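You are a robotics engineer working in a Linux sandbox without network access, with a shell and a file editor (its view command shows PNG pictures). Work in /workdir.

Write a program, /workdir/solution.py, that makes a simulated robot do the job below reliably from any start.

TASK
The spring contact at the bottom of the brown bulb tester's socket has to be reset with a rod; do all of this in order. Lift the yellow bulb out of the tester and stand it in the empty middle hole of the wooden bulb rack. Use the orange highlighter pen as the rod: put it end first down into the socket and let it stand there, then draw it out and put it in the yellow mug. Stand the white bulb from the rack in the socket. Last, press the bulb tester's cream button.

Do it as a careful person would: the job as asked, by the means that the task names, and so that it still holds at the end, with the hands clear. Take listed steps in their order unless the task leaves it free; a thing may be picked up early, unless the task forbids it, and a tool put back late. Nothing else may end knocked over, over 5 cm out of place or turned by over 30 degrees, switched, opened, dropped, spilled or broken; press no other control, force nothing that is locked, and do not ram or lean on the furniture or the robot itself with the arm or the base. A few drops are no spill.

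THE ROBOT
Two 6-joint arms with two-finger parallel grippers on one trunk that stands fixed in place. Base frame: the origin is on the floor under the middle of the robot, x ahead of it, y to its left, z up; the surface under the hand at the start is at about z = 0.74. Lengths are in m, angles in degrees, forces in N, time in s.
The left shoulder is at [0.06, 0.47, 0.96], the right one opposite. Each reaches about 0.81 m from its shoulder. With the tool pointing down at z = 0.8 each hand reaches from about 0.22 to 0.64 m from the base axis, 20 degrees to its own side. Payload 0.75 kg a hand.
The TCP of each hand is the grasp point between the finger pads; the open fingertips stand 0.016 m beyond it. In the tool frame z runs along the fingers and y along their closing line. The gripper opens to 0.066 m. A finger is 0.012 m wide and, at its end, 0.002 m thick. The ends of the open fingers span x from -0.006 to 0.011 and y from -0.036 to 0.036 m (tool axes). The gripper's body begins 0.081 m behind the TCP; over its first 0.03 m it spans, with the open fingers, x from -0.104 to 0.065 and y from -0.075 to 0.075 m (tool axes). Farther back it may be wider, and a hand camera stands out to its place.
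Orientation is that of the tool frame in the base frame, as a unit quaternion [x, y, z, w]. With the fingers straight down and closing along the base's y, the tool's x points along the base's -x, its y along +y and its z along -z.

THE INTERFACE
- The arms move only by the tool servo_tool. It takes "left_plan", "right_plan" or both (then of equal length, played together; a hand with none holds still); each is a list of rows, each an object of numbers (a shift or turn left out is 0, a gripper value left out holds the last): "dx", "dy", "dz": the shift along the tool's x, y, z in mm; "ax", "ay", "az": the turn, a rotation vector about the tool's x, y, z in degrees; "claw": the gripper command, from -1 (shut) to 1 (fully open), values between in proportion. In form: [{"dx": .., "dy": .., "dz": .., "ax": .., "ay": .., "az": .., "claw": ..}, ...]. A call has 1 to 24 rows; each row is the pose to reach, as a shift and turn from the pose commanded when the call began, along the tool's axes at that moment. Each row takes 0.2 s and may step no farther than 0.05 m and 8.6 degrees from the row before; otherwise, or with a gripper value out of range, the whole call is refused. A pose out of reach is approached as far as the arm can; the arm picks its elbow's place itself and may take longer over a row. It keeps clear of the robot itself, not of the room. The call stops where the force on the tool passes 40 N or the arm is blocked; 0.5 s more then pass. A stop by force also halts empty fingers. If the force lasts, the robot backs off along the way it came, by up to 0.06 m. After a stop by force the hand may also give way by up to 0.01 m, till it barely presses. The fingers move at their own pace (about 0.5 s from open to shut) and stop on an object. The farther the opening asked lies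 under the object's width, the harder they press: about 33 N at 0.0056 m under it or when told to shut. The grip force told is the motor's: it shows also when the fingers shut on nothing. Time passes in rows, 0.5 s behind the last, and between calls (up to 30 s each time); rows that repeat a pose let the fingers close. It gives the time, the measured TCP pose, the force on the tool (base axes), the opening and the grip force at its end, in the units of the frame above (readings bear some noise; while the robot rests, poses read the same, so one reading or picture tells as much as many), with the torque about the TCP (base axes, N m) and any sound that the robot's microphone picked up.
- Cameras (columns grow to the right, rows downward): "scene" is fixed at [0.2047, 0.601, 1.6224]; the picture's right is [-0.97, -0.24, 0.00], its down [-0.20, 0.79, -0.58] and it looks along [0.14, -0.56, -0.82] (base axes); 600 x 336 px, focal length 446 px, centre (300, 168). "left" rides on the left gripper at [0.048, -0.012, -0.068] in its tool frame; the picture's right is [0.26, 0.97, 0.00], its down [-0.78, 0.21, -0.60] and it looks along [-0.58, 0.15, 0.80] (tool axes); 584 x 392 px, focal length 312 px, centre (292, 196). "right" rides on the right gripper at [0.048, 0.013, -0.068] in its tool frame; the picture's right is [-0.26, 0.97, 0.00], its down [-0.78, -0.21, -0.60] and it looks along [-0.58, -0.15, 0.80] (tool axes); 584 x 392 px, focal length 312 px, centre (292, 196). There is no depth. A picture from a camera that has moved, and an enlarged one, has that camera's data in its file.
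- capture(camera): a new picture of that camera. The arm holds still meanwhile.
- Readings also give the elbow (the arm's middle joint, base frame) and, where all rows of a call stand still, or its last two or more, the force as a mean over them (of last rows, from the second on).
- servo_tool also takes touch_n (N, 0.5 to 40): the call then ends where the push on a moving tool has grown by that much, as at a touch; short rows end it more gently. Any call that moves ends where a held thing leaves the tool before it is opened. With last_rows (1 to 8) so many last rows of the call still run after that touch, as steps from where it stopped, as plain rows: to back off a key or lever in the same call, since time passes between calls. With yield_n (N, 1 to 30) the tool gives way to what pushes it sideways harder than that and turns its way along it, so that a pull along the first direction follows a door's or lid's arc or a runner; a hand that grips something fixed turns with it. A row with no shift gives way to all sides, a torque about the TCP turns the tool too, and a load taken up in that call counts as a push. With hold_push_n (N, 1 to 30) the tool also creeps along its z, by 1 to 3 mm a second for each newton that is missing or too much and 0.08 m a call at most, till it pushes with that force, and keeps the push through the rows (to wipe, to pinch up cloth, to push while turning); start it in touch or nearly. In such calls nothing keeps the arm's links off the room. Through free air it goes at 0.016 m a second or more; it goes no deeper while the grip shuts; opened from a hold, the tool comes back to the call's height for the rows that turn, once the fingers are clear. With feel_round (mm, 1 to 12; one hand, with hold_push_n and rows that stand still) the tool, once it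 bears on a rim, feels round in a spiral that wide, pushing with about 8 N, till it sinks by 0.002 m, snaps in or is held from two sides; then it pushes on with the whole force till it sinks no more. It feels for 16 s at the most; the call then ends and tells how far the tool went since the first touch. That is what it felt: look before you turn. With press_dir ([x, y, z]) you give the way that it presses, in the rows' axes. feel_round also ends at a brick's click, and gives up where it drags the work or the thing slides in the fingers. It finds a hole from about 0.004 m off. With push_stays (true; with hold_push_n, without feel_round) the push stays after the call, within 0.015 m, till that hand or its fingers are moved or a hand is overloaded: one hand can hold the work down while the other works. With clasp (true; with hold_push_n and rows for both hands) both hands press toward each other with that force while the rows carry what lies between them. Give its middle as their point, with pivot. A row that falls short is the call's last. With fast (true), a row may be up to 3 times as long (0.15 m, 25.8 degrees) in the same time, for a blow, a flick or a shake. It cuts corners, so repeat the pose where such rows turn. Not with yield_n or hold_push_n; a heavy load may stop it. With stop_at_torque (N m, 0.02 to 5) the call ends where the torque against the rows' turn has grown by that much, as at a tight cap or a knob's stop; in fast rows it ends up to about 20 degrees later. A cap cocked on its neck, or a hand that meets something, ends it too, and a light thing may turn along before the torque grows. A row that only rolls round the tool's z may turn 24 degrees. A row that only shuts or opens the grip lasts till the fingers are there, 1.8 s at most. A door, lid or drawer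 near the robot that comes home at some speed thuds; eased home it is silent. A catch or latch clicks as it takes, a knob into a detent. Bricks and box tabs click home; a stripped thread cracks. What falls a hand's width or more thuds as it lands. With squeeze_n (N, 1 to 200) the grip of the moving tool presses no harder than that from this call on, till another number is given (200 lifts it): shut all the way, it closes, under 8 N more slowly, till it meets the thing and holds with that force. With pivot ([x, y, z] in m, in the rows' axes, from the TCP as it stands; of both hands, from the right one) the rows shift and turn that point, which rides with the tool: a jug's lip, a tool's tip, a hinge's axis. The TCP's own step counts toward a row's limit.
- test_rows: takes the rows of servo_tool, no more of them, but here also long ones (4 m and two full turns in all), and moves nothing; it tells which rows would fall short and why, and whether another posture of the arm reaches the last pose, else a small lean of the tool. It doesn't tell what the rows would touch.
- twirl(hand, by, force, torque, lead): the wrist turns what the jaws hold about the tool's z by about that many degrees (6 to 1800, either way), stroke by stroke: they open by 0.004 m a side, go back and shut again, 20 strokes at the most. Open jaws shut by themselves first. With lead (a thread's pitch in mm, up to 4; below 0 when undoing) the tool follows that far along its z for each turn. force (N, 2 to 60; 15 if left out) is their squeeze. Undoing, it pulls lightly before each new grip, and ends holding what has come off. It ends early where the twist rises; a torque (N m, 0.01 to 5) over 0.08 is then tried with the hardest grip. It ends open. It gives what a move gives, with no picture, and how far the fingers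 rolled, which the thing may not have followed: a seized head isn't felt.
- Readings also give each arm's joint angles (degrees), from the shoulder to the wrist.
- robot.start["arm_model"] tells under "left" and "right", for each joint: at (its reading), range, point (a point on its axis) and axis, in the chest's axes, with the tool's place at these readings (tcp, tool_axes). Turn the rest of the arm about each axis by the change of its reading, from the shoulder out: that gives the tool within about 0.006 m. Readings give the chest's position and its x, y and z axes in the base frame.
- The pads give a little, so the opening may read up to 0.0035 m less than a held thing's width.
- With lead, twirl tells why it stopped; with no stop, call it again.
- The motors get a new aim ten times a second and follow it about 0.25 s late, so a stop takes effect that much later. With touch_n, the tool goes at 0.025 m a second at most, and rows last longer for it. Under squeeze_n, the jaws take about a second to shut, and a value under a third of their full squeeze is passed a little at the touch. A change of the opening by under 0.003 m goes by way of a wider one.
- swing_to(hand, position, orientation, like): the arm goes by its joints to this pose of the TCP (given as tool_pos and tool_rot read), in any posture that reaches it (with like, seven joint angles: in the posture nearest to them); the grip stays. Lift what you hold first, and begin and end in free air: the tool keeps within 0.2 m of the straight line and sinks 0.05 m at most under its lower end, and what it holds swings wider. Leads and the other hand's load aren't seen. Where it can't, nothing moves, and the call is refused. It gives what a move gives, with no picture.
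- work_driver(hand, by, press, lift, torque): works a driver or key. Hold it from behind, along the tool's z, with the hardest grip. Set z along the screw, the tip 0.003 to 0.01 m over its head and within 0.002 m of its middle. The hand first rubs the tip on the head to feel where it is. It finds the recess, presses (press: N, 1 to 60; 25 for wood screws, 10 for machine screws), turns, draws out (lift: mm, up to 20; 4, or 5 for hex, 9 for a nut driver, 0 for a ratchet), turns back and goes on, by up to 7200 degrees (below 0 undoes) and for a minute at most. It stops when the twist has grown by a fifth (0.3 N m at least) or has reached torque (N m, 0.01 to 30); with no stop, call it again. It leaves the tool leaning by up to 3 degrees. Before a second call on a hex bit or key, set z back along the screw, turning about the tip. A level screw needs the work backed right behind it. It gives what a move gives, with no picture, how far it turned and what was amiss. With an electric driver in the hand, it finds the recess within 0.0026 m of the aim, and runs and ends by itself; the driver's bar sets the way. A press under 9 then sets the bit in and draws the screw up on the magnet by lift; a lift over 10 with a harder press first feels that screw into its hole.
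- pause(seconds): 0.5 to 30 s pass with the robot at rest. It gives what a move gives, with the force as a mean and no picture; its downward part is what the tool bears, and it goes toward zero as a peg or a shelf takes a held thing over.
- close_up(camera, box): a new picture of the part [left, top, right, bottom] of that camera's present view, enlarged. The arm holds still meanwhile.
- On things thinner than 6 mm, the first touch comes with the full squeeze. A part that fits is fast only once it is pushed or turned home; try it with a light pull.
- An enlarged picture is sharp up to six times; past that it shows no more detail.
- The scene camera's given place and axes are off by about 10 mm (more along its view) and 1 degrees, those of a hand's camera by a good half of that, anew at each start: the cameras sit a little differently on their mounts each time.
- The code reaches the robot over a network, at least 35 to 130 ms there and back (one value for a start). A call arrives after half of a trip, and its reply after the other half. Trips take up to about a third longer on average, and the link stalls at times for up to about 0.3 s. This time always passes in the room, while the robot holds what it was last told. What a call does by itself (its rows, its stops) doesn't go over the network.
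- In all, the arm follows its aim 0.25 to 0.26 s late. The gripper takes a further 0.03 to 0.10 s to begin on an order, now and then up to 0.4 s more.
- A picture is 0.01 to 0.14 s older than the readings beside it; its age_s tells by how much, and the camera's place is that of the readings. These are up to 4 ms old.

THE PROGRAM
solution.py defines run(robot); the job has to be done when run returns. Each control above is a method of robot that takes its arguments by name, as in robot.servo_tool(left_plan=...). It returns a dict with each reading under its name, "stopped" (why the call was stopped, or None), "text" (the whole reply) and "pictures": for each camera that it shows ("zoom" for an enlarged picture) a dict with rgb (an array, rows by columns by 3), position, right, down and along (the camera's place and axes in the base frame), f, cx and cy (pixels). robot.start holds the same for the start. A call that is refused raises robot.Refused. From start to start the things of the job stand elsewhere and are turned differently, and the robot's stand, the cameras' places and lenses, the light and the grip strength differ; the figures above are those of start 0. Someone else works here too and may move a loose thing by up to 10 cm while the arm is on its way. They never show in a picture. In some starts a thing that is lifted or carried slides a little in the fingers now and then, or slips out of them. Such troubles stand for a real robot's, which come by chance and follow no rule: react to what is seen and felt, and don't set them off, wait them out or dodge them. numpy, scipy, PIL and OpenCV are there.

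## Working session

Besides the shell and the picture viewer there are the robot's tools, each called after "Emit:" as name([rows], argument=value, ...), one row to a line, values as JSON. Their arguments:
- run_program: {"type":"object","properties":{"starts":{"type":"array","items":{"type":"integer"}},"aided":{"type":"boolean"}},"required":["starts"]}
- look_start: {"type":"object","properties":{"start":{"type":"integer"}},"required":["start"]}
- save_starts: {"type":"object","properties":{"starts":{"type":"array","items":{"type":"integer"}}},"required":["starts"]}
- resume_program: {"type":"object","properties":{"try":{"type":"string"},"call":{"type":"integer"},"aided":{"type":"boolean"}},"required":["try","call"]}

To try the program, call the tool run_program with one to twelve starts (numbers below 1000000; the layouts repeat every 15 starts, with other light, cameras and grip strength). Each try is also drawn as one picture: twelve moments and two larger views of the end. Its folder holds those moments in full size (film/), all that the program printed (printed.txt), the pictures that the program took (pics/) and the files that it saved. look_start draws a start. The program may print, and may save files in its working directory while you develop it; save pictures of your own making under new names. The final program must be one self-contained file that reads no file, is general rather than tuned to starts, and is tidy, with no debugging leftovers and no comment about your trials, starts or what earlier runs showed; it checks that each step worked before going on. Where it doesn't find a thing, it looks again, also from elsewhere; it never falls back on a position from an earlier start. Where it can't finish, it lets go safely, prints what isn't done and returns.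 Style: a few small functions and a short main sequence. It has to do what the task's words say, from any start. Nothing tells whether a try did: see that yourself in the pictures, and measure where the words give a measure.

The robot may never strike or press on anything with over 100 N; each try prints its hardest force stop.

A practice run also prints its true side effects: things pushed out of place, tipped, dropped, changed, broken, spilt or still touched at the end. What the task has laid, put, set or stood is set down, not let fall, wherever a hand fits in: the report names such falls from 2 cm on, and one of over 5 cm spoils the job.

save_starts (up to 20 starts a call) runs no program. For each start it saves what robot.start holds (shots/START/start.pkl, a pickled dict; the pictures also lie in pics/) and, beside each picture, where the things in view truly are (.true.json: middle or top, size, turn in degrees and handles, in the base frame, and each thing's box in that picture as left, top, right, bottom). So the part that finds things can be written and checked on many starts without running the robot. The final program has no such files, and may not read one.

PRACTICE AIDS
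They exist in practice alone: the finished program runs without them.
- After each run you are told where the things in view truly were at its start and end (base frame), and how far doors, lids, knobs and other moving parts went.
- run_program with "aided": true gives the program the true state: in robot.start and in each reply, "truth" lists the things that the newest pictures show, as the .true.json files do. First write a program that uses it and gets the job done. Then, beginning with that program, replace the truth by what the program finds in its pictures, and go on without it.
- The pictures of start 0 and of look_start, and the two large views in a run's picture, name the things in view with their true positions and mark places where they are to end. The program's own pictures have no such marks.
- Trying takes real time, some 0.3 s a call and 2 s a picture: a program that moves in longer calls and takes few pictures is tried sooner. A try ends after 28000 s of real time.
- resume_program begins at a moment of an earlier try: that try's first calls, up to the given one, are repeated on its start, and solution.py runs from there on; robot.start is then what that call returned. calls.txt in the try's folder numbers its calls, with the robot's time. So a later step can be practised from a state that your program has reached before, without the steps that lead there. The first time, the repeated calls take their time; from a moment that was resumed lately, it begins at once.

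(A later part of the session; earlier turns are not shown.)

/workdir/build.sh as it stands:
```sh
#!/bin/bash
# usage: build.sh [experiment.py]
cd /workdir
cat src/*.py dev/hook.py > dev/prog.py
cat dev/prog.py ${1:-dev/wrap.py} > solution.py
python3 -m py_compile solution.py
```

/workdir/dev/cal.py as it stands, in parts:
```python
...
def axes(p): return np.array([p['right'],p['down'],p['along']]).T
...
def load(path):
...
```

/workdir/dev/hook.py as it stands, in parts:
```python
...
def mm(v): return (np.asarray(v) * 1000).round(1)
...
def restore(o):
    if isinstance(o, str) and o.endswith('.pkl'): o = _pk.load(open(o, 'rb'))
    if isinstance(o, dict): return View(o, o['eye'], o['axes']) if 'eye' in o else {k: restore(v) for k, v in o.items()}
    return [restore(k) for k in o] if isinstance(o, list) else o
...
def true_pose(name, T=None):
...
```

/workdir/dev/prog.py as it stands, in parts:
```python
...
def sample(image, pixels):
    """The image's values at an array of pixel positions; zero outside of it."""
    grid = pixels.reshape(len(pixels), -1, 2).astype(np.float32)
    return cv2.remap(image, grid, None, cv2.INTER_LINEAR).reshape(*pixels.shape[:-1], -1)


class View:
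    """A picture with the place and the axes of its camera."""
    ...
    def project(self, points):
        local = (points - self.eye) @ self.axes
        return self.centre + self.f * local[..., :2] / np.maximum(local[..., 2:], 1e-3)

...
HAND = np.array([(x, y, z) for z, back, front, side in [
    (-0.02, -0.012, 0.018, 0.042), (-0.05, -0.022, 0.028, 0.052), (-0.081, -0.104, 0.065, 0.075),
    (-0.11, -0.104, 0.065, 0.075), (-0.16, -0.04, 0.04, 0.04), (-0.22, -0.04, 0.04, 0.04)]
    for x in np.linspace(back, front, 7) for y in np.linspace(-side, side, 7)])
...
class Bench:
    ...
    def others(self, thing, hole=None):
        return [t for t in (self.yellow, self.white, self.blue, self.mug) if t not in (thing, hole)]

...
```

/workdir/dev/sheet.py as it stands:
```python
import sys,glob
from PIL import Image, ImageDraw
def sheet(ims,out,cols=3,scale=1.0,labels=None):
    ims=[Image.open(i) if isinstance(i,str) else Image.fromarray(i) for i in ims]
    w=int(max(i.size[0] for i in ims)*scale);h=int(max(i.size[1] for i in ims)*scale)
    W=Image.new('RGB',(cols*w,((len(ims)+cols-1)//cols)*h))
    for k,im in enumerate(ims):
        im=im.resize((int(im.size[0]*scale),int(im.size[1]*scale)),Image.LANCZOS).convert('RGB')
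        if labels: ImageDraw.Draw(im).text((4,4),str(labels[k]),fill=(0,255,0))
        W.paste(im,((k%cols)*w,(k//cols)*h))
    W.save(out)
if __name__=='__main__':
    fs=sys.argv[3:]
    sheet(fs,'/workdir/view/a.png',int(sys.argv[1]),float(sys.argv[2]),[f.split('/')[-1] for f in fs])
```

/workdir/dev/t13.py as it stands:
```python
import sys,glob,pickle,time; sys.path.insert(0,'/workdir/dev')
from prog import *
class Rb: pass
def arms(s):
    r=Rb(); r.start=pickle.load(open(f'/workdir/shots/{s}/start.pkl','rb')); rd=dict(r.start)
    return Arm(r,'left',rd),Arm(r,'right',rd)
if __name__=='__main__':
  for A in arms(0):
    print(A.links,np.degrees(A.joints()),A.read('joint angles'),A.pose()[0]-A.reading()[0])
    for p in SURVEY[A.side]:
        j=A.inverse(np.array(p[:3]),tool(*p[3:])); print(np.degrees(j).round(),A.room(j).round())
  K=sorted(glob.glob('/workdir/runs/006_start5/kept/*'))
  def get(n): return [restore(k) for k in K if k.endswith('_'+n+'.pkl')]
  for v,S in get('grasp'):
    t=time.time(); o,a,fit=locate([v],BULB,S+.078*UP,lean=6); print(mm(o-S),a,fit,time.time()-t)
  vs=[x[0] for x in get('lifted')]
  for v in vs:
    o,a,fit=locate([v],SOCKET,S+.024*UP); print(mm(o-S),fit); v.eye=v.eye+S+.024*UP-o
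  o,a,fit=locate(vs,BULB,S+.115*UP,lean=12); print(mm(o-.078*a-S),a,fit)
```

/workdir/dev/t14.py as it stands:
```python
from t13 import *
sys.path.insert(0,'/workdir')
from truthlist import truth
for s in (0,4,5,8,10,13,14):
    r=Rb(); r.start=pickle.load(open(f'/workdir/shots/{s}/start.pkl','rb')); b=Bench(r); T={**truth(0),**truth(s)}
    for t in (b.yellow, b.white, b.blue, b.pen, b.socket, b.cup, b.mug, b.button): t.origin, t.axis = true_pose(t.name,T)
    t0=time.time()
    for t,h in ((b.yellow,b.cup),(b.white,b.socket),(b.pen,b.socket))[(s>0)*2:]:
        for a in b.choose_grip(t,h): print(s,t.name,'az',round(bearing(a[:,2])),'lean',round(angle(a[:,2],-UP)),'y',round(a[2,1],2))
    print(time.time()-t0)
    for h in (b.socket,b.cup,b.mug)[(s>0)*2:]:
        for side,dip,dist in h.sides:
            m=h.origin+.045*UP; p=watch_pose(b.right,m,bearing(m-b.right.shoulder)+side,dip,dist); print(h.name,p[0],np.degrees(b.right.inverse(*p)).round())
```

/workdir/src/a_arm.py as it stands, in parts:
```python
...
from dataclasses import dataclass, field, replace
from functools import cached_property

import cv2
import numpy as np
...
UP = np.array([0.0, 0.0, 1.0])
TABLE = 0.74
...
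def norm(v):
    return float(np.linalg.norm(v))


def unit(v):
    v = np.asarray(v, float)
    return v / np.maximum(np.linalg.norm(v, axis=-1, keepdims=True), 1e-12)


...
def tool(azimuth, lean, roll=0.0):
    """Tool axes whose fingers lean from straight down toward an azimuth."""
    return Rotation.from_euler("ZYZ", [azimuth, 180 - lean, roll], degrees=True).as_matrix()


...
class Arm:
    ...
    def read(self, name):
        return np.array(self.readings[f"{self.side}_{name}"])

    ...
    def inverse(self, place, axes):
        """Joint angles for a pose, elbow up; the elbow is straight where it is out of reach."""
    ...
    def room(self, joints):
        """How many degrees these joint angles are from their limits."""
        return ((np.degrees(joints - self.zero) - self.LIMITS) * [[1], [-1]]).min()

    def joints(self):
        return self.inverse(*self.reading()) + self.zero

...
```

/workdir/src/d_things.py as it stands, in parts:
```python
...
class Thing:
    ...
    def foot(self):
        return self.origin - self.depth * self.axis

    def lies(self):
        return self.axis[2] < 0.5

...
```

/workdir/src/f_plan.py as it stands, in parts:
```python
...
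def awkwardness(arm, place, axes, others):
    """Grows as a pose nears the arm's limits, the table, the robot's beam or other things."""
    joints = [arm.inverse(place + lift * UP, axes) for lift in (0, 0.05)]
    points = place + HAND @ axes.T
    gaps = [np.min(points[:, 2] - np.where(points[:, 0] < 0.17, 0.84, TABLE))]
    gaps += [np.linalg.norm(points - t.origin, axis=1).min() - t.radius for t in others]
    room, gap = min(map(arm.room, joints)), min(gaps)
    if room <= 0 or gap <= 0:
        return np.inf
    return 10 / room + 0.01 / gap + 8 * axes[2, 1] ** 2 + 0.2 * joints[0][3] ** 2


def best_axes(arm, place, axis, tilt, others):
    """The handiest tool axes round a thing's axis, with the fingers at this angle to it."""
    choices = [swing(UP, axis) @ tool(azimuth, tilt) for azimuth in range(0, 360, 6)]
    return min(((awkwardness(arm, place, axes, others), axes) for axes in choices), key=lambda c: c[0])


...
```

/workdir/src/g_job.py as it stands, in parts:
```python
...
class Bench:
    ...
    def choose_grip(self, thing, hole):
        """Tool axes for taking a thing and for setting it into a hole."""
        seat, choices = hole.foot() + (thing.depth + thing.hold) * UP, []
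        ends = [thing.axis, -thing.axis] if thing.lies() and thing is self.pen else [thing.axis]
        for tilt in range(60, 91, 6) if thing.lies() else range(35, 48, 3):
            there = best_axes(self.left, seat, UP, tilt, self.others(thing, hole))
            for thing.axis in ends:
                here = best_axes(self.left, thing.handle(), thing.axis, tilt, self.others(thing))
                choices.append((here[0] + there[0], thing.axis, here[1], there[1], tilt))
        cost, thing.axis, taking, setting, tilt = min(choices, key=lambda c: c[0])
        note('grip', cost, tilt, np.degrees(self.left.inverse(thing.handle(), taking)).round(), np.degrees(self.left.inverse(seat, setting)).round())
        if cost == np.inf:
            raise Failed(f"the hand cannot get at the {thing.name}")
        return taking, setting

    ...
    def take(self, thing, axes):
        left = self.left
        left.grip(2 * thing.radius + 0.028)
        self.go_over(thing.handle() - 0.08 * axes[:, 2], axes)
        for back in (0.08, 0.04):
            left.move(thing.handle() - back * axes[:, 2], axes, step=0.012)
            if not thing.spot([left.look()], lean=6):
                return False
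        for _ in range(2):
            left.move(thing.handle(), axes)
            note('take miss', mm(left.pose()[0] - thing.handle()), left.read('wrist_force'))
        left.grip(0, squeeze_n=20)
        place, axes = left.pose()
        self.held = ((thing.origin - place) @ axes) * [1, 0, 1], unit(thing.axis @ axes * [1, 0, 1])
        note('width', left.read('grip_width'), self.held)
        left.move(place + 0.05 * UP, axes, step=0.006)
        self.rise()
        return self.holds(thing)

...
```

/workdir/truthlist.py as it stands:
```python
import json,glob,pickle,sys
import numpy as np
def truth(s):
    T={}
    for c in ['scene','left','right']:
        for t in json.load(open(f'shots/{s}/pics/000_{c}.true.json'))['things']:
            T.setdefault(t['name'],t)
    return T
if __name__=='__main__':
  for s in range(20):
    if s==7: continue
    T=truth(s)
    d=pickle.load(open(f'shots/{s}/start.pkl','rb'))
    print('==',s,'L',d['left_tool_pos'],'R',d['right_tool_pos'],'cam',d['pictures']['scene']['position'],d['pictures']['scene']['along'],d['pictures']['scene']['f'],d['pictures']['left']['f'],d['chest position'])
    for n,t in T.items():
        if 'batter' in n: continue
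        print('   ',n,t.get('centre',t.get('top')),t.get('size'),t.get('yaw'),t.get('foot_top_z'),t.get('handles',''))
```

```bash
cd /workdir && cat > dev/t15.py <<'EOF'
from t13 import *
sys.path.insert(0,'/workdir')
from truthlist import truth
r=Rb(); r.start=pickle.load(open(f'/workdir/shots/0/start.pkl','rb')); b=Bench(r); T=truth(0)
for t in (b.yellow, b.white, b.blue, b.pen, b.socket, b.cup, b.mug, b.button): t.origin, t.axis = true_pose(t.name,T)
b.yellow.origin=b.cup.foot()+.078*UP
for t in (b.yellow,b.white):
  for lean in (35,41,47):
    out=[]
    for az in range(-90,11,10):
        A=tool(az,lean); P=t.origin+HAND@A.T
        d=np.array([np.linalg.norm(P-o.origin,axis=1)-o.radius for o in b.others(t)]).min(0)
        out.append(f'{az}:{d.min()*1000:.0f}({d.argmin()//49})/{b.left.room(b.left.inverse(t.origin+.05*UP,A)):.0f}')
    print(t.name,lean,*out)
EOF
python3 dev/t15.py; sed -i 's/        for a in b.choose_grip/        if t is b.white: b.yellow.origin=b.cup.foot()+.078*UP\n        for a in b.choose_grip/; s/^    t0=time.time()/    t0=time.time()\n    if s: b.yellow.origin=b.cup.foot()+.078*UP/' dev/t14.py; python3 dev/t14.py
```

```text
yellow bulb 35 -90:4(1)/0 -80:4(1)/9 -70:2(1)/12 -60:-2(1)/14 -50:-4(1)/15 -40:-4(1)/14 -30:-4(0)/13 -20:-1(0)/9 -10:4(0)/1 0:9(0)/-8 10:4(0)/-8
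yellow bulb 41 -90:-1(1)/7 -80:-2(1)/13 -70:-3(1)/16 -60:-8(1)/18 -50:-10(1)/19 -40:-9(1)/18 -30:-4(0)/16 -20:-1(0)/13 -10:4(0)/7 0:9(0)/-8 10:4(0)/-8
yellow bulb 47 -90:-6(1)/10 -80:-7(1)/15 -70:-8(1)/18 -60:-13(1)/14 -50:-16(1)/11 -40:-14(1)/14 -30:-5(0)/18 -20:-1(0)/15 -10:4(0)/10 0:9(0)/1 10:4(0)/-8
white bulb 35 -90:50(0)/19 -80:49(0)/23 -70:46(0)/25 -60:41(0)/26 -50:34(0)/23 -40:27(0)/23 -30:21(0)/26 -20:16(0)/25 -10:12(0)/23 0:9(0)/19 10:4(0)/14
white bulb 41 -90:52(0)/21 -80:51(0)/25 -70:48(0)/24 -60:43(0)/17 -50:36(0)/13 -40:29(0)/13 -30:23(0)/17 -20:17(0)/25 -10:13(0)/24 0:9(0)/21 10:4(0)/16
white bulb 47 -90:54(0)/22 -80:53(0)/25 -70:50(0)/19 -60:45(0)/10 -50:38(0)/3 -40:31(0)/3 -30:24(0)/10 -20:18(0)/20 -10:13(0)/25 0:9(0)/21 10:4(0)/16
 grip 5.5275 47 [-25.  62.  47. -18.  26.  24.] [-60.  75.  30.  47.  54. -75.]
0 yellow bulb az -36 lean 47 y -0.0
0 yellow bulb az -6 lean 47 y 0.0
 grip 1.5659 44 [-37.  57.  64. -53.  35.  79.] [-27.  63.  44.  -5.  30.   7.]
0 white bulb az -78 lean 44 y 0.0
0 white bulb az -30 lean 44 y 0.0
 grip 4.4806 90 [-59.  68.  48. -10.  48. -59.] [ -19.   66.   62. -139.   46.  149.]
0 highlighter az -84 lean 18 y -0.31
0 highlighter az -48 lean 90 y 0.0
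0.5080652236938477
socket [0.3729 0.0685 1.0036] [ 68.  47.  46. -30.  60.  52.]
socket [ 0.5811 -0.1519  1.0036] [ 21.  51.  38.  36.  73. -67.]
rack's middle hole [ 0.2655 -0.0485  0.9586] [ 76.  26.  84. -34.  60.  81.]
rack's middle hole [ 0.3482 -0.2287  0.9586] [ 33.   2. 115.  24.  36. -43.]
mug [ 0.1638 -0.0092  1.0381] [76. 12. 88.  5. 46. -9.]
mug [0.3648 0.0047 1.0381] [ 46.  51.  29.  33.  92. -76.]
 grip 3.12 90 [-62.  52.  78.  -8.  41. 127.] [ -19.   66.   62. -139.   46.  149.]
4 highlighter az -94 lean 10 y 0.17
4 highlighter az -48 lean 90 y 0.0
0.24755072593688965
mug [ 0.2473 -0.0086  1.0384] [66. 17. 82.  5. 47. -9.]
mug [ 0.4476 -0.0276  1.0384] [ 38.  66.   0.  34. 103. -67.]
 grip 3.3074 90 [-56.  56.  70.   0.  52. -95.] [ -12.   66.   63. -125.   54.  140.]
5 highlighter az -52 lean 2 y -0.03
5 highlighter az -54 lean 90 y -0.0
0.2456650733947754
mug [ 0.2027 -0.0507  1.0379] [70.  7. 94.  5. 45. -9.]
mug [ 0.4042 -0.0587  1.0379] [ 38.  43.  43.  34.  88. -81.]
 grip 2.8985 72 [-67.  68.  48.  -4.  83.   7.] [ -18.   62.   56. -100.   34.  114.]
8 highlighter az 126 lean 19 y -0.1
8 highlighter az -54 lean 72 y 0.0
0.23932194709777832
mug [ 0.2072 -0.0474  1.0378] [69.  8. 93.  5. 45. -9.]
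mug [ 0.4086 -0.0581  1.0378] [ 38.  44.  42.  34.  88. -80.]
 grip 2.4691 60 [-71.  66.  55.  34.  42.  98.] [-19.  62.  50. -67.  33.  82.]
10 highlighter az -25 lean 31 y 0.12
10 highlighter az -54 lean 60 y 0.0
0.2352149486541748
mug [ 0.1973 -0.0266  1.0384] [71. 11. 90.  5. 46. -9.]
mug [ 0.3985 -0.0288  1.0384] [ 41.  48.  34.  33.  91. -77.]
 grip 5.1128 90 [-61.  71.  41.  22.  65.   4.] [ -19.   66.   62. -139.   46.  149.]
13 highlighter az 16 lean 20 y 0.34
13 highlighter az -48 lean 90 y 0.0
0.25032663345336914
mug [ 0.1749 -0.0677  1.0387] [ 72.   3.  99.   5.  45. -10.]
mug [ 0.3759 -0.066   1.0387] [ 39.  37.  52.  34.  86. -84.]
 grip 6.2416 78 [ -53.   54.   84.  -55.   37. -148.] [ -18.   64.   58. -112.   39.  126.]
14 highlighter az -114 lean 35 y 0.54
14 highlighter az -54 lean 78 y -0.0
0.2508995532989502
mug [ 0.173  -0.0626  1.0379] [ 73.   3.  99.   5.  44. -10.]
mug [ 0.3746 -0.0593  1.0379] [ 40.  38.  51.  34.  86. -83.]
```

```bash
cd /workdir && cat > dev/t16.py <<'EOF'
from t13 import *
from sheet import sheet
K=sorted(glob.glob('/workdir/runs/006_start5/kept/*'))
def get(n): return [restore(k) for k in K if k.endswith('_'+n+'.pkl')]
out=[]
def rect(v,p,A,y):
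    X,Z=np.meshgrid(np.arange(-60,61,.25),np.arange(-100,31,.25))
    P=p+np.stack([X,X*0+y,Z],-1)/1000@A.T
    im=sample(v.rgb,v.project(P)); im=(255*(im/255.)**.55).astype(np.uint8)
    im[::40,::4]=(0,255,0); im[::4,::40]=(0,255,0); im[400]=(255,0,0); im[:,240]=(255,0,0)
    return im
v,T,(p,A)=get('open')[0]
out.append(rect(v,p,A,-36))
r=Rb(); r.start=pickle.load(open(f'/workdir/shots/0/start.pkl','rb')); b=Bench(r)
v=View(r.start['pictures']['left'],*b.left.mount)
out+= [rect(v,np.zeros(3),np.eye(3),y) for y in (-33.5,33.5)]
sheet(out,'/workdir/view/a.png',3,1)
EOF
python3 dev/t16.py
```

```text
(no output)
```

View /workdir/view/a.png

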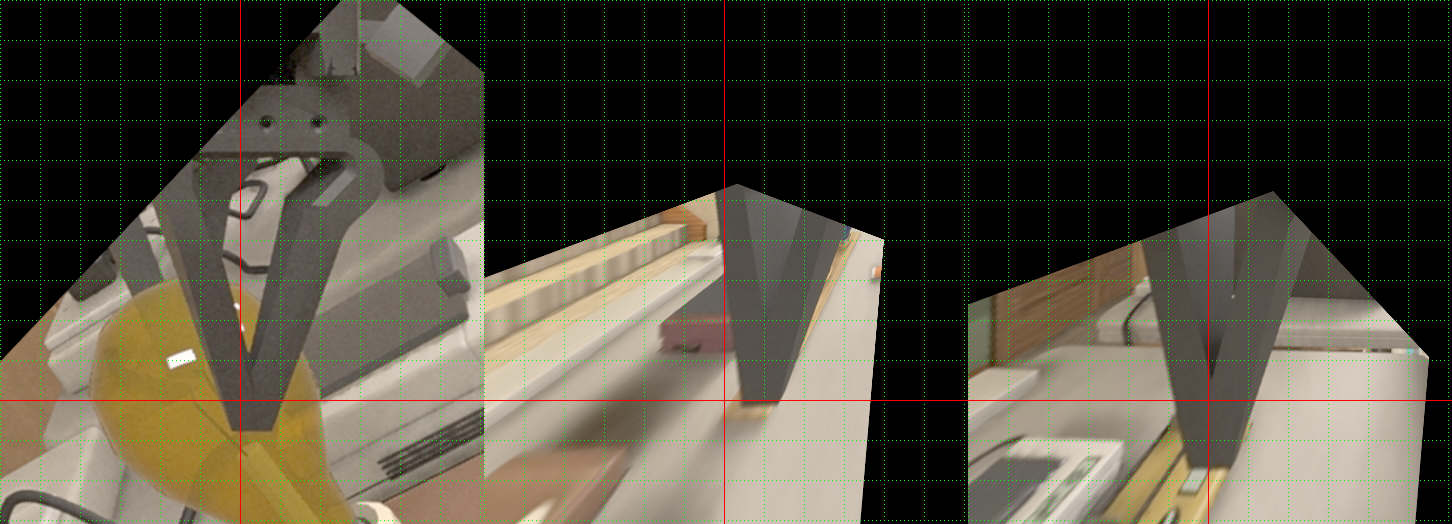

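```bash
cd /workdir && cat > dev/t15.py <<'EOF'
from t13 import *
sys.path.insert(0,'/workdir')
from truthlist import truth
HAND = np.array([(x, y * s, z) for z, back, front, inner, outer in [
    (0, -8, 14, 30, 40), (-15, -13, 19, 30, 44), (-30, -18, 25, 30, 49), (-45, -22, 36, 30, 54), (-62, -22, 30, 30, 56),
    (-70, 36, 60, 0, 24), (-81, -104, 65, 0, 75), (-110, -104, 65, 0, 75), (-160, -40, 40, 0, 40), (-220, -40, 40, 0, 40)]
    for x in np.linspace(back, front, 9) for y in np.linspace(inner, outer, 4) for s in (-1, 1)]) / 1000
r=Rb(); r.start=pickle.load(open(f'/workdir/shots/0/start.pkl','rb')); b=Bench(r); T=truth(0)
for t in (b.yellow, b.white, b.blue, b.pen, b.socket, b.cup, b.mug, b.button): t.origin, t.axis = true_pose(t.name,T)
S=b.yellow.origin; t=b.yellow; t.origin=b.cup.foot()+.078*UP; L=b.left
for lean in (35,40):
  for roll in range(-180,180,15):
    out=[]
    for az in range(-80,-9,10):
        A=tool(az,lean,roll); P=t.origin+HAND@A.T
        d=np.array([np.linalg.norm(P-o.origin,axis=1)-o.radius for o in b.others(t)]).min(0)
        out.append(f'{az}:{d.min()*1000:3.0f}({d.argmin()//72})/{L.room(L.inverse(t.origin+.04*UP,A)):3.0f}')
    print(lean,f'{roll:4d} el {np.degrees(np.arcsin(A[2,1])):3.0f}',*out,'sock',max(round(L.room(L.inverse(S+.045*UP,tool(az,lean,roll)))) for az in range(-70,20,5)))
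EOF
python3 dev/t15.py | head -24
```

```text
35 -180 el  -0 -80: 10(6)/  8 -70:  6(3)/ 12 -60:  2(3)/  7 -50: -2(3)/-10 -40: -7(2)/  7 -30: -8(2)/ 12 -20: -3(2)/  8 -10:  1(1)/  1 sock 8
35 -165 el  -9 -80:  9(6)/  8 -70: 12(6)/ 12 -60: 11(3)/ 14 -50:  8(3)/  5 -40:  5(2)/ -8 -30:  0(2)/  7 -20: -1(2)/  8 -10:  1(1)/  1 sock 9
35 -150 el -17 -80:  9(3)/  8 -70: 11(6)/ 12 -60: 14(6)/ 14 -50: 16(3)/ 14 -40: 14(3)/  3 -30: 12(2)/ -8 -20:  9(2)/  4 -10:  7(1)/  1 sock 10
35 -135 el -24 -80:  0(3)/  8 -70:  8(3)/ 12 -60: 15(6)/ 14 -50: 18(6)/ 14 -40: 23(3)/ 14 -30: 21(2)/  3 -20: 19(2)/ -9 -10: 17(1)/ -3 sock 10
35 -120 el -30 -80:-10(3)/  8 -70: -1(3)/ 12 -60:  8(3)/ 14 -50: 17(3)/ 14 -40: 24(6)/ 14 -30: 29(2)/ 12 -20: 27(2)/  6 -10: 25(1)/ -2 sock 10
35 -105 el -34 -80:-23(3)/  8 -70:-11(3)/ 12 -60: -1(3)/ 14 -50:  9(3)/ 14 -40: 18(3)/ 14 -30: 26(2)/ 12 -20: 34(2)/  8 -10: 33(1)/  1 sock 10
35  -90 el -35 -80:-23(3)/  8 -70:-23(3)/ 12 -60:-13(3)/ 14 -50: -1(3)/ 14 -40:  9(3)/ 14 -30: 18(2)/ 12 -20: 25(2)/  8 -10: 32(1)/  1 sock 10
35  -75 el -34 -80:-21(3)/  8 -70:-20(3)/ 12 -60:-19(3)/ 14 -50:-12(3)/ 14 -40: -2(2)/ 14 -30:  8(2)/ 12 -20: 17(2)/  8 -10: 24(1)/  1 sock 10
35  -60 el -30 -80:-24(3)/  8 -70:-20(3)/ 12 -60:-17(3)/ 14 -50:-14(2)/ 14 -40:-11(2)/ 14 -30: -4(2)/ 12 -20:  6(2)/  8 -10: 16(1)/  1 sock 10
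35  -45 el -24 -80:-26(3)/  8 -70:-23(3)/ 12 -60:-17(3)/ 14 -50:-12(3)/ 14 -40:-10(2)/ 14 -30: -9(2)/ 12 -20: -2(2)/  8 -10:  6(1)/  1 sock 10
35  -30 el -17 -80:-19(3)/  8 -70:-24(3)/ 12 -60:-21(3)/ 14 -50:-13(3)/ 14 -40: -9(2)/ 14 -30: -6(2)/ 12 -20: -3(2)/  8 -10:  0(1)/  1 sock 10
35  -15 el  -9 -80:-11(3)/  8 -70:-16(3)/ 12 -60:-20(3)/ 14 -50:-17(2)/ 14 -40:-13(2)/ 14 -30: -7(2)/ 12 -20: -1(2)/  8 -10:  1(1)/  1 sock 10
35    0 el   0 -80: -2(5)/  8 -70: -7(3)/ 12 -60:-11(3)/ 14 -50:-13(3)/ 14 -40:-13(2)/ 14 -30:-11(2)/ 12 -20: -4(2)/  8 -10:  1(1)/  1 sock 10
35   15 el   9 -80: -2(5)/  8 -70: -0(5)/ 12 -60: -3(3)/ 14 -50: -5(3)/ 14 -40: -6(3)/ 14 -30: -6(2)/ 12 -20: -5(2)/  8 -10: -2(1)/  1 sock 10
35   30 el  17 -80: -4(3)/  8 -70: -0(5)/ 12 -60:  3(5)/ 14 -50:  3(3)/ 14 -40:  2(3)/ 14 -30:  3(3)/ 12 -20:  2(2)/  8 -10:  2(1)/  1 sock 10
35   45 el  24 -80:-13(3)/  8 -70: -5(3)/ 12 -60:  3(5)/ 14 -50:  8(5)/ 14 -40: 11(3)/ 14 -30: 10(3)/ 12 -20: 12(3)/  8 -10: 11(1)/  1 sock 10
35   60 el  30 -80:-24(3)/  8 -70:-14(3)/ 12 -60: -6(3)/ 14 -50:  4(3)/ 14 -40: 13(5)/ 14 -30: 19(3)/ 12 -20: 18(3)/  8 -10: 20(2)/  1 sock 10
35   75 el  34 -80:-27(3)/  8 -70:-23(3)/ 12 -60:-14(3)/ 14 -50: -4(3)/ 14 -40:  5(3)/ 14 -30: 15(3)/ 12 -20: 26(3)/  8 -10: 28(3)/  1 sock 10
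35   90 el  35 -80:-23(3)/  8 -70:-23(3)/ 12 -60:-22(3)/ 14 -50:-13(3)/ 14 -40: -2(3)/ 14 -30:  7(3)/ 12 -20: 17(3)/  8 -10: 27(3)/  1 sock 10
35  105 el  34 -80:-21(3)/  8 -70:-20(3)/ 12 -60:-19(3)/ 14 -50:-17(3)/ 14 -40:-10(3)/ 14 -30:  0(3)/ 12 -20: 10(3)/  8 -10: 19(2)/  1 sock 10
35  120 el  30 -80:-24(3)/  6 -70:-20(3)/ 12 -60:-17(3)/ 14 -50:-14(2)/ 14 -40:-15(2)/ 14 -30: -9(2)/ 12 -20:  0(2)/  8 -10: 10(1)/  1 sock 10
35  135 el  24 -80:-18(3)/ -9 -70:-23(3)/  3 -60:-17(3)/ 14 -50:-12(3)/ 14 -40:-10(2)/ 14 -30: -9(2)/ 12 -20: -6(2)/  8 -10:  1(1)/  1 sock 10
35  150 el  17 -80: -6(3)/  4 -70:-14(3)/ -8 -60:-19(3)/  3 -50:-13(2)/ 14 -40: -9(2)/ 14 -30: -6(2)/ 12 -20: -3(2)/  8 -10: -2(1)/  1 sock 10
35  165 el   9 -80:  3(3)/  8 -70: -2(3)/  7 -60: -8(3)/ -8 -50:-13(3)/  5 -40:-12(2)/ 14 -30: -7(2)/ 12 -20: -1(2)/  8 -10:  1(1)/  1 sock 9
```

```bash
cd /workdir && python3 - <<'EOF'
s=open('src/f_plan.py').read()
a=s.index('HAND ='); b=s.index('HIGH =')
s=s[:a]+'''# Points on the open hand, from its cross-sections in mm.
HAND = np.array([(x, y * side, z) for z, back, front, inner, outer in [
    (-15, -13, 19, 30, 44), (-30, -18, 25, 30, 49), (-45, -22, 36, 30, 54), (-62, -22, 30, 30, 56),
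    (-70, 36, 60, 0, 24), (-81, -104, 65, 0, 75), (-110, -104, 65, 0, 75), (-160, -40, 40, 0, 40),
    (-220, -40, 40, 0, 40)]
    for x in np.linspace(back, front, 9) for y in np.linspace(inner, outer, 4) for side in (-1, 1)]) / 1000
'''+s[b:]
s=s.replace("def best_axes(arm, place, axis, tilt, others):","def best_axes(arm, place, axis, tilt, roll, others):").replace("tool(azimuth, tilt)","tool(azimuth, tilt, roll)")
s=s.replace("return 10 / room + 0.01 / gap + 8 * axes[2, 1] ** 2 + 0.2 * joints[0][3] ** 2","slant = axes[2, 1] ** 2 * (12 if place[2] < TABLE + 0.04 else 1)\n    return 10 / room + 0.02 / gap + slant + 0.2 * joints[0][3] ** 2")
open('src/f_plan.py','w').write(s)
s=open('src/g_job.py').read()
s=s.replace("for tilt in range(60, 91, 6) if thing.lies() else range(35, 48, 3):","tilts = range(60, 91, 6) if thing.lies() else (36, 40, 44)\n        for tilt, roll in product(tilts, [0] if thing is self.pen else (0, -60, 60)):").replace("UP, tilt, self","UP, tilt, roll, self").replace("axis, tilt, self","axis, tilt, roll, self").replace("there[1], tilt))","there[1], (tilt, roll)))").replace("unit(thing.axis @ axes * [1, 0, 1])","thing.axis @ axes")
open('src/g_job.py','w').write(s)
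s=open('src/a_arm.py').read()
open('src/a_arm.py','w').write(s.replace("import cached_property\n","import cached_property\nfrom itertools import product\n"))
EOF
./build.sh dev/e2.py; python3 dev/t14.py | grep -v mug
```

```text
 grip 3.7175 (40, 60) [-28.  65.  38.   4.  38.  54.] [-54.  66.  44.  27.  36.  19.]
0 yellow bulb az -24 lean 40 y 0.56
0 yellow bulb az -30 lean 40 y 0.56
 grip 1.8656 (44, 0) [-37.  57.  64. -53.  35.  79.] [-27.  63.  44.  -5.  30.   7.]
0 white bulb az -78 lean 44 y 0.0
0 white bulb az -30 lean 44 y 0.0
 grip 5.5683 (90, 0) [-60.  72.  38.  -6.  59. -63.] [ -19.   66.   62. -139.   46.  149.]
0 highlighter az -84 lean 12 y -0.21
0 highlighter az -48 lean 90 y 0.0
0.8437423706054688
socket [0.3729 0.0685 1.0036] [ 68.  47.  46. -30.  60.  52.]
socket [ 0.5811 -0.1519  1.0036] [ 21.  51.  38.  36.  73. -67.]
rack's middle hole [ 0.2655 -0.0485  0.9586] [ 76.  26.  84. -34.  60.  81.]
rack's middle hole [ 0.3482 -0.2287  0.9586] [ 33.   2. 115.  24.  36. -43.]
 grip 3.8735 (90, 0) [-62.  52.  78.  -8.  41. 127.] [ -19.   66.   62. -139.   46.  149.]
4 highlighter az -94 lean 10 y 0.17
4 highlighter az -48 lean 90 y 0.0
0.30230069160461426
 grip 4.3746 (90, 0) [-56.  56.  70.   0.  52. -95.] [ -12.   66.   63. -125.   54.  140.]
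5 highlighter az -52 lean 2 y -0.03
5 highlighter az -54 lean 90 y -0.0
0.29535865783691406
 grip 3.5265 (72, 0) [-67.  68.  48.  -4.  83.   7.] [ -18.   62.   56. -100.   34.  114.]
8 highlighter az 126 lean 19 y -0.1
8 highlighter az -54 lean 72 y 0.0
0.29340434074401855
 grip 3.2201 (60, 0) [-72.  70.  48.  33.  50. 102.] [-19.  62.  50. -67.  33.  82.]
10 highlighter az -15 lean 30 y 0.02
10 highlighter az -54 lean 60 y 0.0
0.2946593761444092
 grip 6.4055 (90, 0) [-59.  72.  38.  15.  67.   9.] [ -19.   66.   62. -139.   46.  149.]
13 highlighter az 16 lean 14 y 0.24
13 highlighter az -48 lean 90 y 0.0
0.2878110408782959
 grip 9.5199 (78, 0) [ -55.   53.   83.  -45.   35. -158.] [ -18.   64.   58. -112.   39.  126.]
14 highlighter az -110 lean 29 y 0.45
14 highlighter az -54 lean 78 y -0.0
0.295072078704834
```

Emit:
run_program(starts=[5], aided=true)

```text
start 5: the program ran to its end; ended at 373 s after 269 calls; force stops 0; side effects: none; picture: runs/007_start5/film.png
truly, at the start (base frame, m): yellow light bulb middle [0.68, 0.2, 0.849], turned -90.0 degrees; bulb rack middle cup top [0.5, 0.0, 0.75], turned -90.0 degrees; highlighter middle [0.306, 0.024, 0.748], turned -142.0 degrees; bulb tester socket top [0.68, 0.2, 0.795], turned -90.0 degrees; mug middle [0.312, 0.22, 0.787], turned 95.0 degrees; white light bulb middle [0.5, 0.075, 0.804], turned -90.0 degrees; bulb tester test button middle [0.62, 0.16, 0.793], slid to -0.0 (shut 0.0, open 0.003); blue light bulb middle [0.5, -0.075, 0.804], turned -90.0 degrees; bulb rack middle [0.5, 0.0, 0.753], turned -90.0 degrees; D battery middle [0.485, 0.275, 0.759], turned -90.0 degrees; rechargeable AA battery middle [0.475, 0.345, 0.751], turned -90.0 degrees; teal nine volt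 battery middle [0.485, 0.195, 0.752], turned -90.0 degrees; battery tester test button middle [0.487, 0.422, 0.771], slid to -0.0 (shut 0.0, open 0.003); rechargeable AA battery middle [0.498, 0.345, 0.751], turned -90.0 degrees; battery tray middle [0.51, 0.265, 0.75], turned -90.0 degrees; C battery middle [0.535, 0.275, 0.756], turned -90.0 degrees
truly, at the end (base frame, m): yellow light bulb middle [0.536, -0.008, 0.797], turned -97.0 degrees; highlighter middle [0.311, 0.201, 0.808], turned -169.0 degrees; bulb tester socket top [0.682, 0.199, 0.795], turned -89.0 degrees; mug middle [0.312, 0.22, 0.787], turned 95.0 degrees; white light bulb middle [0.683, 0.199, 0.849], turned -28.0 degrees; bulb tester test button middle [0.623, 0.158, 0.793], slid to -0.0 (shut 0.0, open 0.003); blue light bulb middle [0.502, -0.076, 0.804], turned -90.0 degrees; tape rewinder lid middle [0.654, -0.04, 0.811], turned to -0.0 degrees (shut 0.0, open 100.0); bulb tester middle [0.662, 0.199, 0.778], turned -89.0 degrees; tape rewinder middle [0.655, -0.04, 0.774], turned -90.0 degrees; bulb rack middle [0.502, -0.001, 0.753], turned -90.0 degrees; AA battery middle [0.542, 0.195, 0.751], turned -90.0 degrees; AA battery middle [0.52, 0.195, 0.751], turned -90.0 degrees; C battery middle [0.535, 0.275, 0.756], turned -90.0 degrees; teal nine volt battery middle [0.485, 0.195, 0.752], turned -90.0 degrees; D battery middle [0.485, 0.275, 0.759], turned -90.0 degrees
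truly, parts that move: bulb tester test button slides from 0 (shut) to 3 (open) mm: -0 at the start, -0 to 2.2 on the way, -0 at the end; battery tester test button slides from 0 (shut) to 3 (open) mm: -0 at the start, -0 to -0 on the way, -0 at the end; battery tester plus contact slides from 0 (shut) to 1 (open) mm: -0 at the start, -0 to -0 on the way, -0 at the end; tape rewinder lid turns from 0 (shut) to 100 (open) degrees: -0 at the start, -0 to -0 on the way, -0 at the end; smoke alarm battery door turns from 0 (shut) to 100 (open) degrees: -0 at the start, -0 to -0 on the way, -0 at the end; battery charger start button slides from 0 (shut) to 3 (open) mm: -0 at the start, -0 to -0 on the way, -0 at the end; bulk tape eraser erase button slides from 0 (shut) to 3 (open) mm: -0 at the start, -0 to -0 on the way, -0 at the end; battery charger lid turns from 0 (shut) to 100 (open) degrees: -0 at the start, -0 to -0 on the way, -0 at the end
```

```bash
cd /workdir && cat runs/007_start5/log.txt | cut -c1-220; ls runs/007_start5/shown
```

```text
[49] calibration 723 0.3934 [-0.3449 -0.0289  6.5576  0.2296] [-0.0328 -0.096   0.0054 -1.2132 -2.9708  3.4206] [-0.8665 -0.2442 -0.1827  2.8327 -2.1969  2.6876] [  5.1631  -0.9243 -12.0335] [-5.2933 -3.0348  6.5116]
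[49] grip 2.9495 (36, 60) [-23.  61.  43.  -1.  40.  61.] [-51.  59.  57.  23.  32.  24.]
[55]   spot yellow bulb 1 [10.3 -7.4 -1.6] 0.6 0.56
[58]   spot yellow bulb 1 [-0.9  0.2 -0.1] 0.5 0.54
[59] take miss [ 0.7 -0.6 -0.6] [-29.1  13.8  -0.8]
[60] take miss [ 0.5 -1.5 -1.1] [ 22.5 -11.3  -3.4]
[61] width 0.0591 (array([ 0.0007,  0.    , -0.0014]), array([-0.3107,  0.5001, -0.8084]))
[69]   spot rack's middle hole 1 [8.9 0.9 6.5] 0.0 0.61
[72]   spot rack's middle hole 1 [10.8  1.6  4. ] 0.0 0.58
[72]   spot yellow bulb 2 [ 4.1 -4.5 -7.7] 1.6 0.39
[72] watch [-9.3 11.7 16. ] 1.2122 true ([-11.0, 11.0, 16.0], 1) held [ 4.8 -4.5 -9.2] [-0.3164  0.4765 -0.8203] [-0.5 -0.4  4.1]
[76]   spot rack's middle hole 1 [11.6  1.7  3.1] 0.0 0.61
[79]   spot rack's middle hole 1 [8.1 1.4 6.5] 0.0 0.57
[79]   spot yellow bulb 2 [ 0.7  1.4 -0.3] 8.5 0.3
[79] watch [13.4 -2.5 13.3] 8.6779 true ([0.0, -2.0, 12.0], 2) held [ 5.5 -3.1 -9.5] [-0.3001  0.3467 -0.8887] [-9.8 11.8  1.8]
[84]   spot rack's middle hole 1 [17.7  6.5 -1.9] 0.0 0.36
[87]   spot rack's middle hole 1 [14.7 -0.1  2.4] 0.0 0.4
[87]   spot yellow bulb 2 [ 0.5 -1.9 -2.6] 3.3 0.3
[87] watch [3.7 1.3 2.2] 2.4264 true ([-3.0, -1.0, -0.0], 9) held [  5.9  -5.  -12.1] [-0.3533  0.328  -0.8761] [-7.9  8.8 12.6]
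[92] placed ([34.0, -7.0, -22.0], 57)
[98]   spot highlighter 1 [ 9.8 -3.8 -4.3] 0.8 0.61
[98] grip 5.2056 (60, 0) [-45.  70.  50. -30.  77. -74.] [-16.  56.  60. -75.  29.  90.]
[104]   spot highlighter 1 [-3.6  1.9 -6.7] 0.5 0.36
[107]   spot highlighter 1 [1.5 0.6 1.6] 1.7 0.44
[108] take miss [ 6.8  1.2 11. ] [14.8 -4.1 16.8]
[109] take miss [ 7.1  1.1 10.9] [10.3  4.9 26.7]
[110] width 0.015 (array([0.0309, 0.    , 0.0393]), array([-0.8519, -0.0202, -0.5234]))
[118]   spot socket 1 [ 6.6 -2.3  8.8] 0.0 0.82
[121]   spot socket 1 [ 3.2 -0.4  6.9] 0.0 0.81
[121]   spot highlighter 2 [ 21.4  -1.7 -10. ] 2.9 0.31
[121] watch [-12.4  15.4   7.5] 2.9418 true ([-16.0, 13.0, 18.0], 88) held [52.3 -1.7 29.3] [-0.8497 -0.0714 -0.5224] [-2.6  1.5  3. ]
[125]   spot socket 1 [ 3.4 -1.   7.4] 0.0 0.81
[128]   spot socket 1 [ 6.2 -2.5  8.1] 0.0 0.84
[128]   spot highlighter 2 [-8.4 -1.2 -6. ] 4.3 0.38
[128] watch [-2.8 -3.2 23.5] 3.9715 true ([1.0, -1.0, 24.0], 89) held [43.8 -2.9 23.3] [-0.8659 -0.0016 -0.5002] [-16.1   3.3   1.3]
[133]   spot socket 1 [ 7.  -2.6  7.6] 0.0 0.73
[136]   spot socket 1 [ 3.5 -0.4  6.3] 0.0 0.72
[136]   spot highlighter 2 [-10.1  -0.6  -5.6] 0.3 0.35
[136] watch [  0.1   0.3 -13.5] 0.3305 true ([0.0, 0.0, -24.0], 90) held [33.8 -3.5 17.7] [-0.8671 -0.0056 -0.4981] [1.2 2.  5.7]
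[141] placed ([0.0, 1.0, -24.0], 90)
[147]   spot highlighter 2 [ 7.4  0.8 18.7] 0.2 0.44
[147] {'name': 'highlighter', 'centre': [0.68, 0.201, 0.856], 'size': [0.122, 0.017, 0.017], 'yaw': -50.0, 'tilt': 90, 'foot_top_z': [0.795, 0.917]} [0.6874 0.2008 0.8747] [ 0.0018 -0.002   1.    ]
[147] grip 1.1653 (44, 0) [-23.  56.  48.  -1.  32.   2.] [-27.  38.  94. -40.  75. 137.]
[153]   spot highlighter 1 [ 12.1 -10.2   0.8] 0.5 0.35
[156]   spot highlighter 1 [-2.3  1.   0.5] 0.4 0.35
[157] take miss [ 0.  -0.6 -0.3] [-11.9   4.8   1.8]
[158] take miss [-0.5  0.2 -2.9] [ 30.  -12.7  -1.9]
[159] width 0.0124 (array([0.0245, 0.    , 0.0278]), array([-0.6918,  0.0044, -0.7221]))
[167]   spot mug 1 [9.1 5.2 5.5] 0.0 0.6
[170]   spot mug 1 [10.   3.6  5.5] 0.0 0.49
[170]   spot highlighter 2 [14.8 -6.2 12.2] 0.5 0.48
[170] watch [-3.6  6.3  5.2] 0.6145 true ([-3.7, 8.9, 5.0], 91) held [39.2 -6.2 40. ] [-0.6883 -0.0039 -0.7254] [-2.2  1.   1.6]
[174]   spot mug 1 [9.9 3.7 5.7] 0.0 0.5
[177]   spot mug 1 [8.8 5.1 5.5] 0.0 0.58
[177]   spot highlighter 2 [ 0.1  0.1 -0.4] 0.1 0.48
[177] watch [ 1.8 -0.1  7.9] 0.3594 true ([1.3, 1.9, 7.0], 90) held [39.3 -6.1 39.6] [-0.6901 -0.0039 -0.7237] [-8.6  4.1 -0.3]
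[182]   spot mug 1 [8.4 4.1 5.4] 0.0 0.51
[185]   spot mug 1 [ 8.8 -0.3  6.4] 0.0 0.45
[185]   spot highlighter 2 [ 0.  -1.3 -0.3] 0.8 0.23
[185] watch [ -2.7   0.9 -85.9] 0.8509 true ([-1.7, -0.1, -87.0], 91) held [39.4 -7.5 39.3] [-0.6896  0.0093 -0.7241] [-0.6  0.9  2.8]
[190] placed ([-2.7, -0.1, -88.0], 90)
[190] grip 1.6551 (40, 0) [-32.  54.  68. -49.  42.  85.] [-23.  59.  49.  -1.  32.   1.]
[196]   spot white bulb 1 [ 9.2 -6.2  0.7] 0.5 0.53
[199]   spot white bulb 1 [ 0.5 -0.9 -0.5] 1.6 0.57
[200] take miss [-0.8 -0.1  0.7] [-17.2  10.6   4.6]
[201] take miss [-0.5 -0.8  0.3] [-19.   11.8   3.2]
[202] width 0.0564 (array([0.0003, 0.    , 0.0001]), array([-0.6691,  0.0006, -0.7432]))
[210]   spot socket 1 [ 6.1 -2.4  8.9] 0.0 0.83
[213]   spot socket 1 [ 3.1 -1.   6.6] 0.0 0.82
[213]   spot white bulb 2 [ 9.3  1.  -7.2] 2.4 0.38
[213] watch [-6.7  7.  20.3] 1.9216 true ([-9.0, 7.0, 21.0], 2) held [ 9.6  1.  -7.1] [-0.6389 -0.0122 -0.7692] [-1.8  0.4  3.6]
[217]   spot socket 1 [ 3.5 -0.5  7.5] 0.0 0.81
[220]   spot socket 1 [ 7.7 -2.5  8.5] 0.0 0.82
[220]   spot white bulb 2 [ 0.4 -0.1 -0.4] 0.1 0.4
[220] watch [ 0.1 -2.2 14.1] 0.2161 true ([0.0, -2.0, 14.0], 0) held [10.   1.  -7.4] [-0.6392 -0.01   -0.7689] [-16.6   8.5  -0.5]
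[225]   spot socket 1 [ 7.1 -2.   7.7] 0.0 0.66
[228]   spot socket 1 [ 3.6 -0.   6.2] 0.0 0.7
[228]   spot white bulb 2 [-0.9  0.2 -0.4] 0.7 0.34
[228] watch [  0.7  -0.7 -23.4] 0.4873 true ([1.0, 0.0, -24.0], 0) held [ 9.1  1.2 -7.9] [-0.6443  0.0002 -0.7648] [ 0.3 -0.7  5.2]
[233] placed ([1.0, 0.0, -24.0], 0)
[238]   spot button 1 [ 6.8 -4.4  2.4] 0.0 0.65
[242]   spot button 1 [-4.6  1.5  1.5] 0.0 0.6
[247] 0.012 [-0.5  0.2 11.7] [-18.4   9.6   3.2] -0.0
[250] 0.004 [ 0.9 -0.5  4.7] [-14.3   6.4   5.2] -0.0
[253] 0 [ 1.7 -0.   1.8] [ 3.7 -1.   5.8] -0.0
[256] -0.003 [ 0.1  0.4 -1.9] [1.3 1.3 5.8] 0.0008
[257] TEXT heard: click
[259] -0.006 [-0.1 -0.3 -4.1] [-20.6  11.1   8.4] 0.0022
[262] -0.009 [ 0.4 -0.5 -4.3] [-8.   5.9 13.5] 0.0022
[265] -0.012 [ 2.1 -1.8 -4.4] [-14.3   8.   17. ] 0.002
055_yellow0.png
058_yellow0.png
069_rack0.png
072_rack0.png
072_yellow0.png
072_yellow1.png
076_rack0.png
079_rack0.png
079_yellow0.png
079_yellow1.png
084_rack0.png
087_rack0.png
087_yellow0.png
087_yellow1.png
098_highlighter0.png
104_highlighter0.png
107_highlighter0.png
118_ocket0.png
121_highlighter0.png
121_highlighter1.png
121_ocket0.png
125_ocket0.png
128_highlighter0.png
128_highlighter1.png
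128_ocket0.png
133_ocket0.png
136_highlighter0.png
136_highlighter1.png
136_ocket0.png
147_highlighter0.png
147_highlighter1.png
153_highlighter0.png
156_highlighter0.png
167_mug0.png
170_highlighter0.png
170_highlighter1.png
170_mug0.png
174_mug0.png
177_highlighter0.png
177_highlighter1.png
177_mug0.png
182_mug0.png
185_highlighter0.png
185_highlighter1.png
185_mug0.png
196_white0.png
199_white0.png
210_ocket0.png
213_ocket0.png
213_white0.png
213_white1.png
217_ocket0.png
220_ocket0.png
220_white0.png
220_white1.png
225_ocket0.png
228_ocket0.png
228_white0.png
228_white1.png
238_button0.png
242_button0.png
```

```bash
cd /workdir/runs/007_start5/shown && python3 /workdir/dev/sheet.py 3 1 058_yellow0.png 079_yellow0.png 079_yellow1.png 098_highlighter0.png 107_highlighter0.png 156_highlighter0.png 121_highlighter0.png 121_highlighter1.png 170_highlighter0.png
```

```text
(no output)
```

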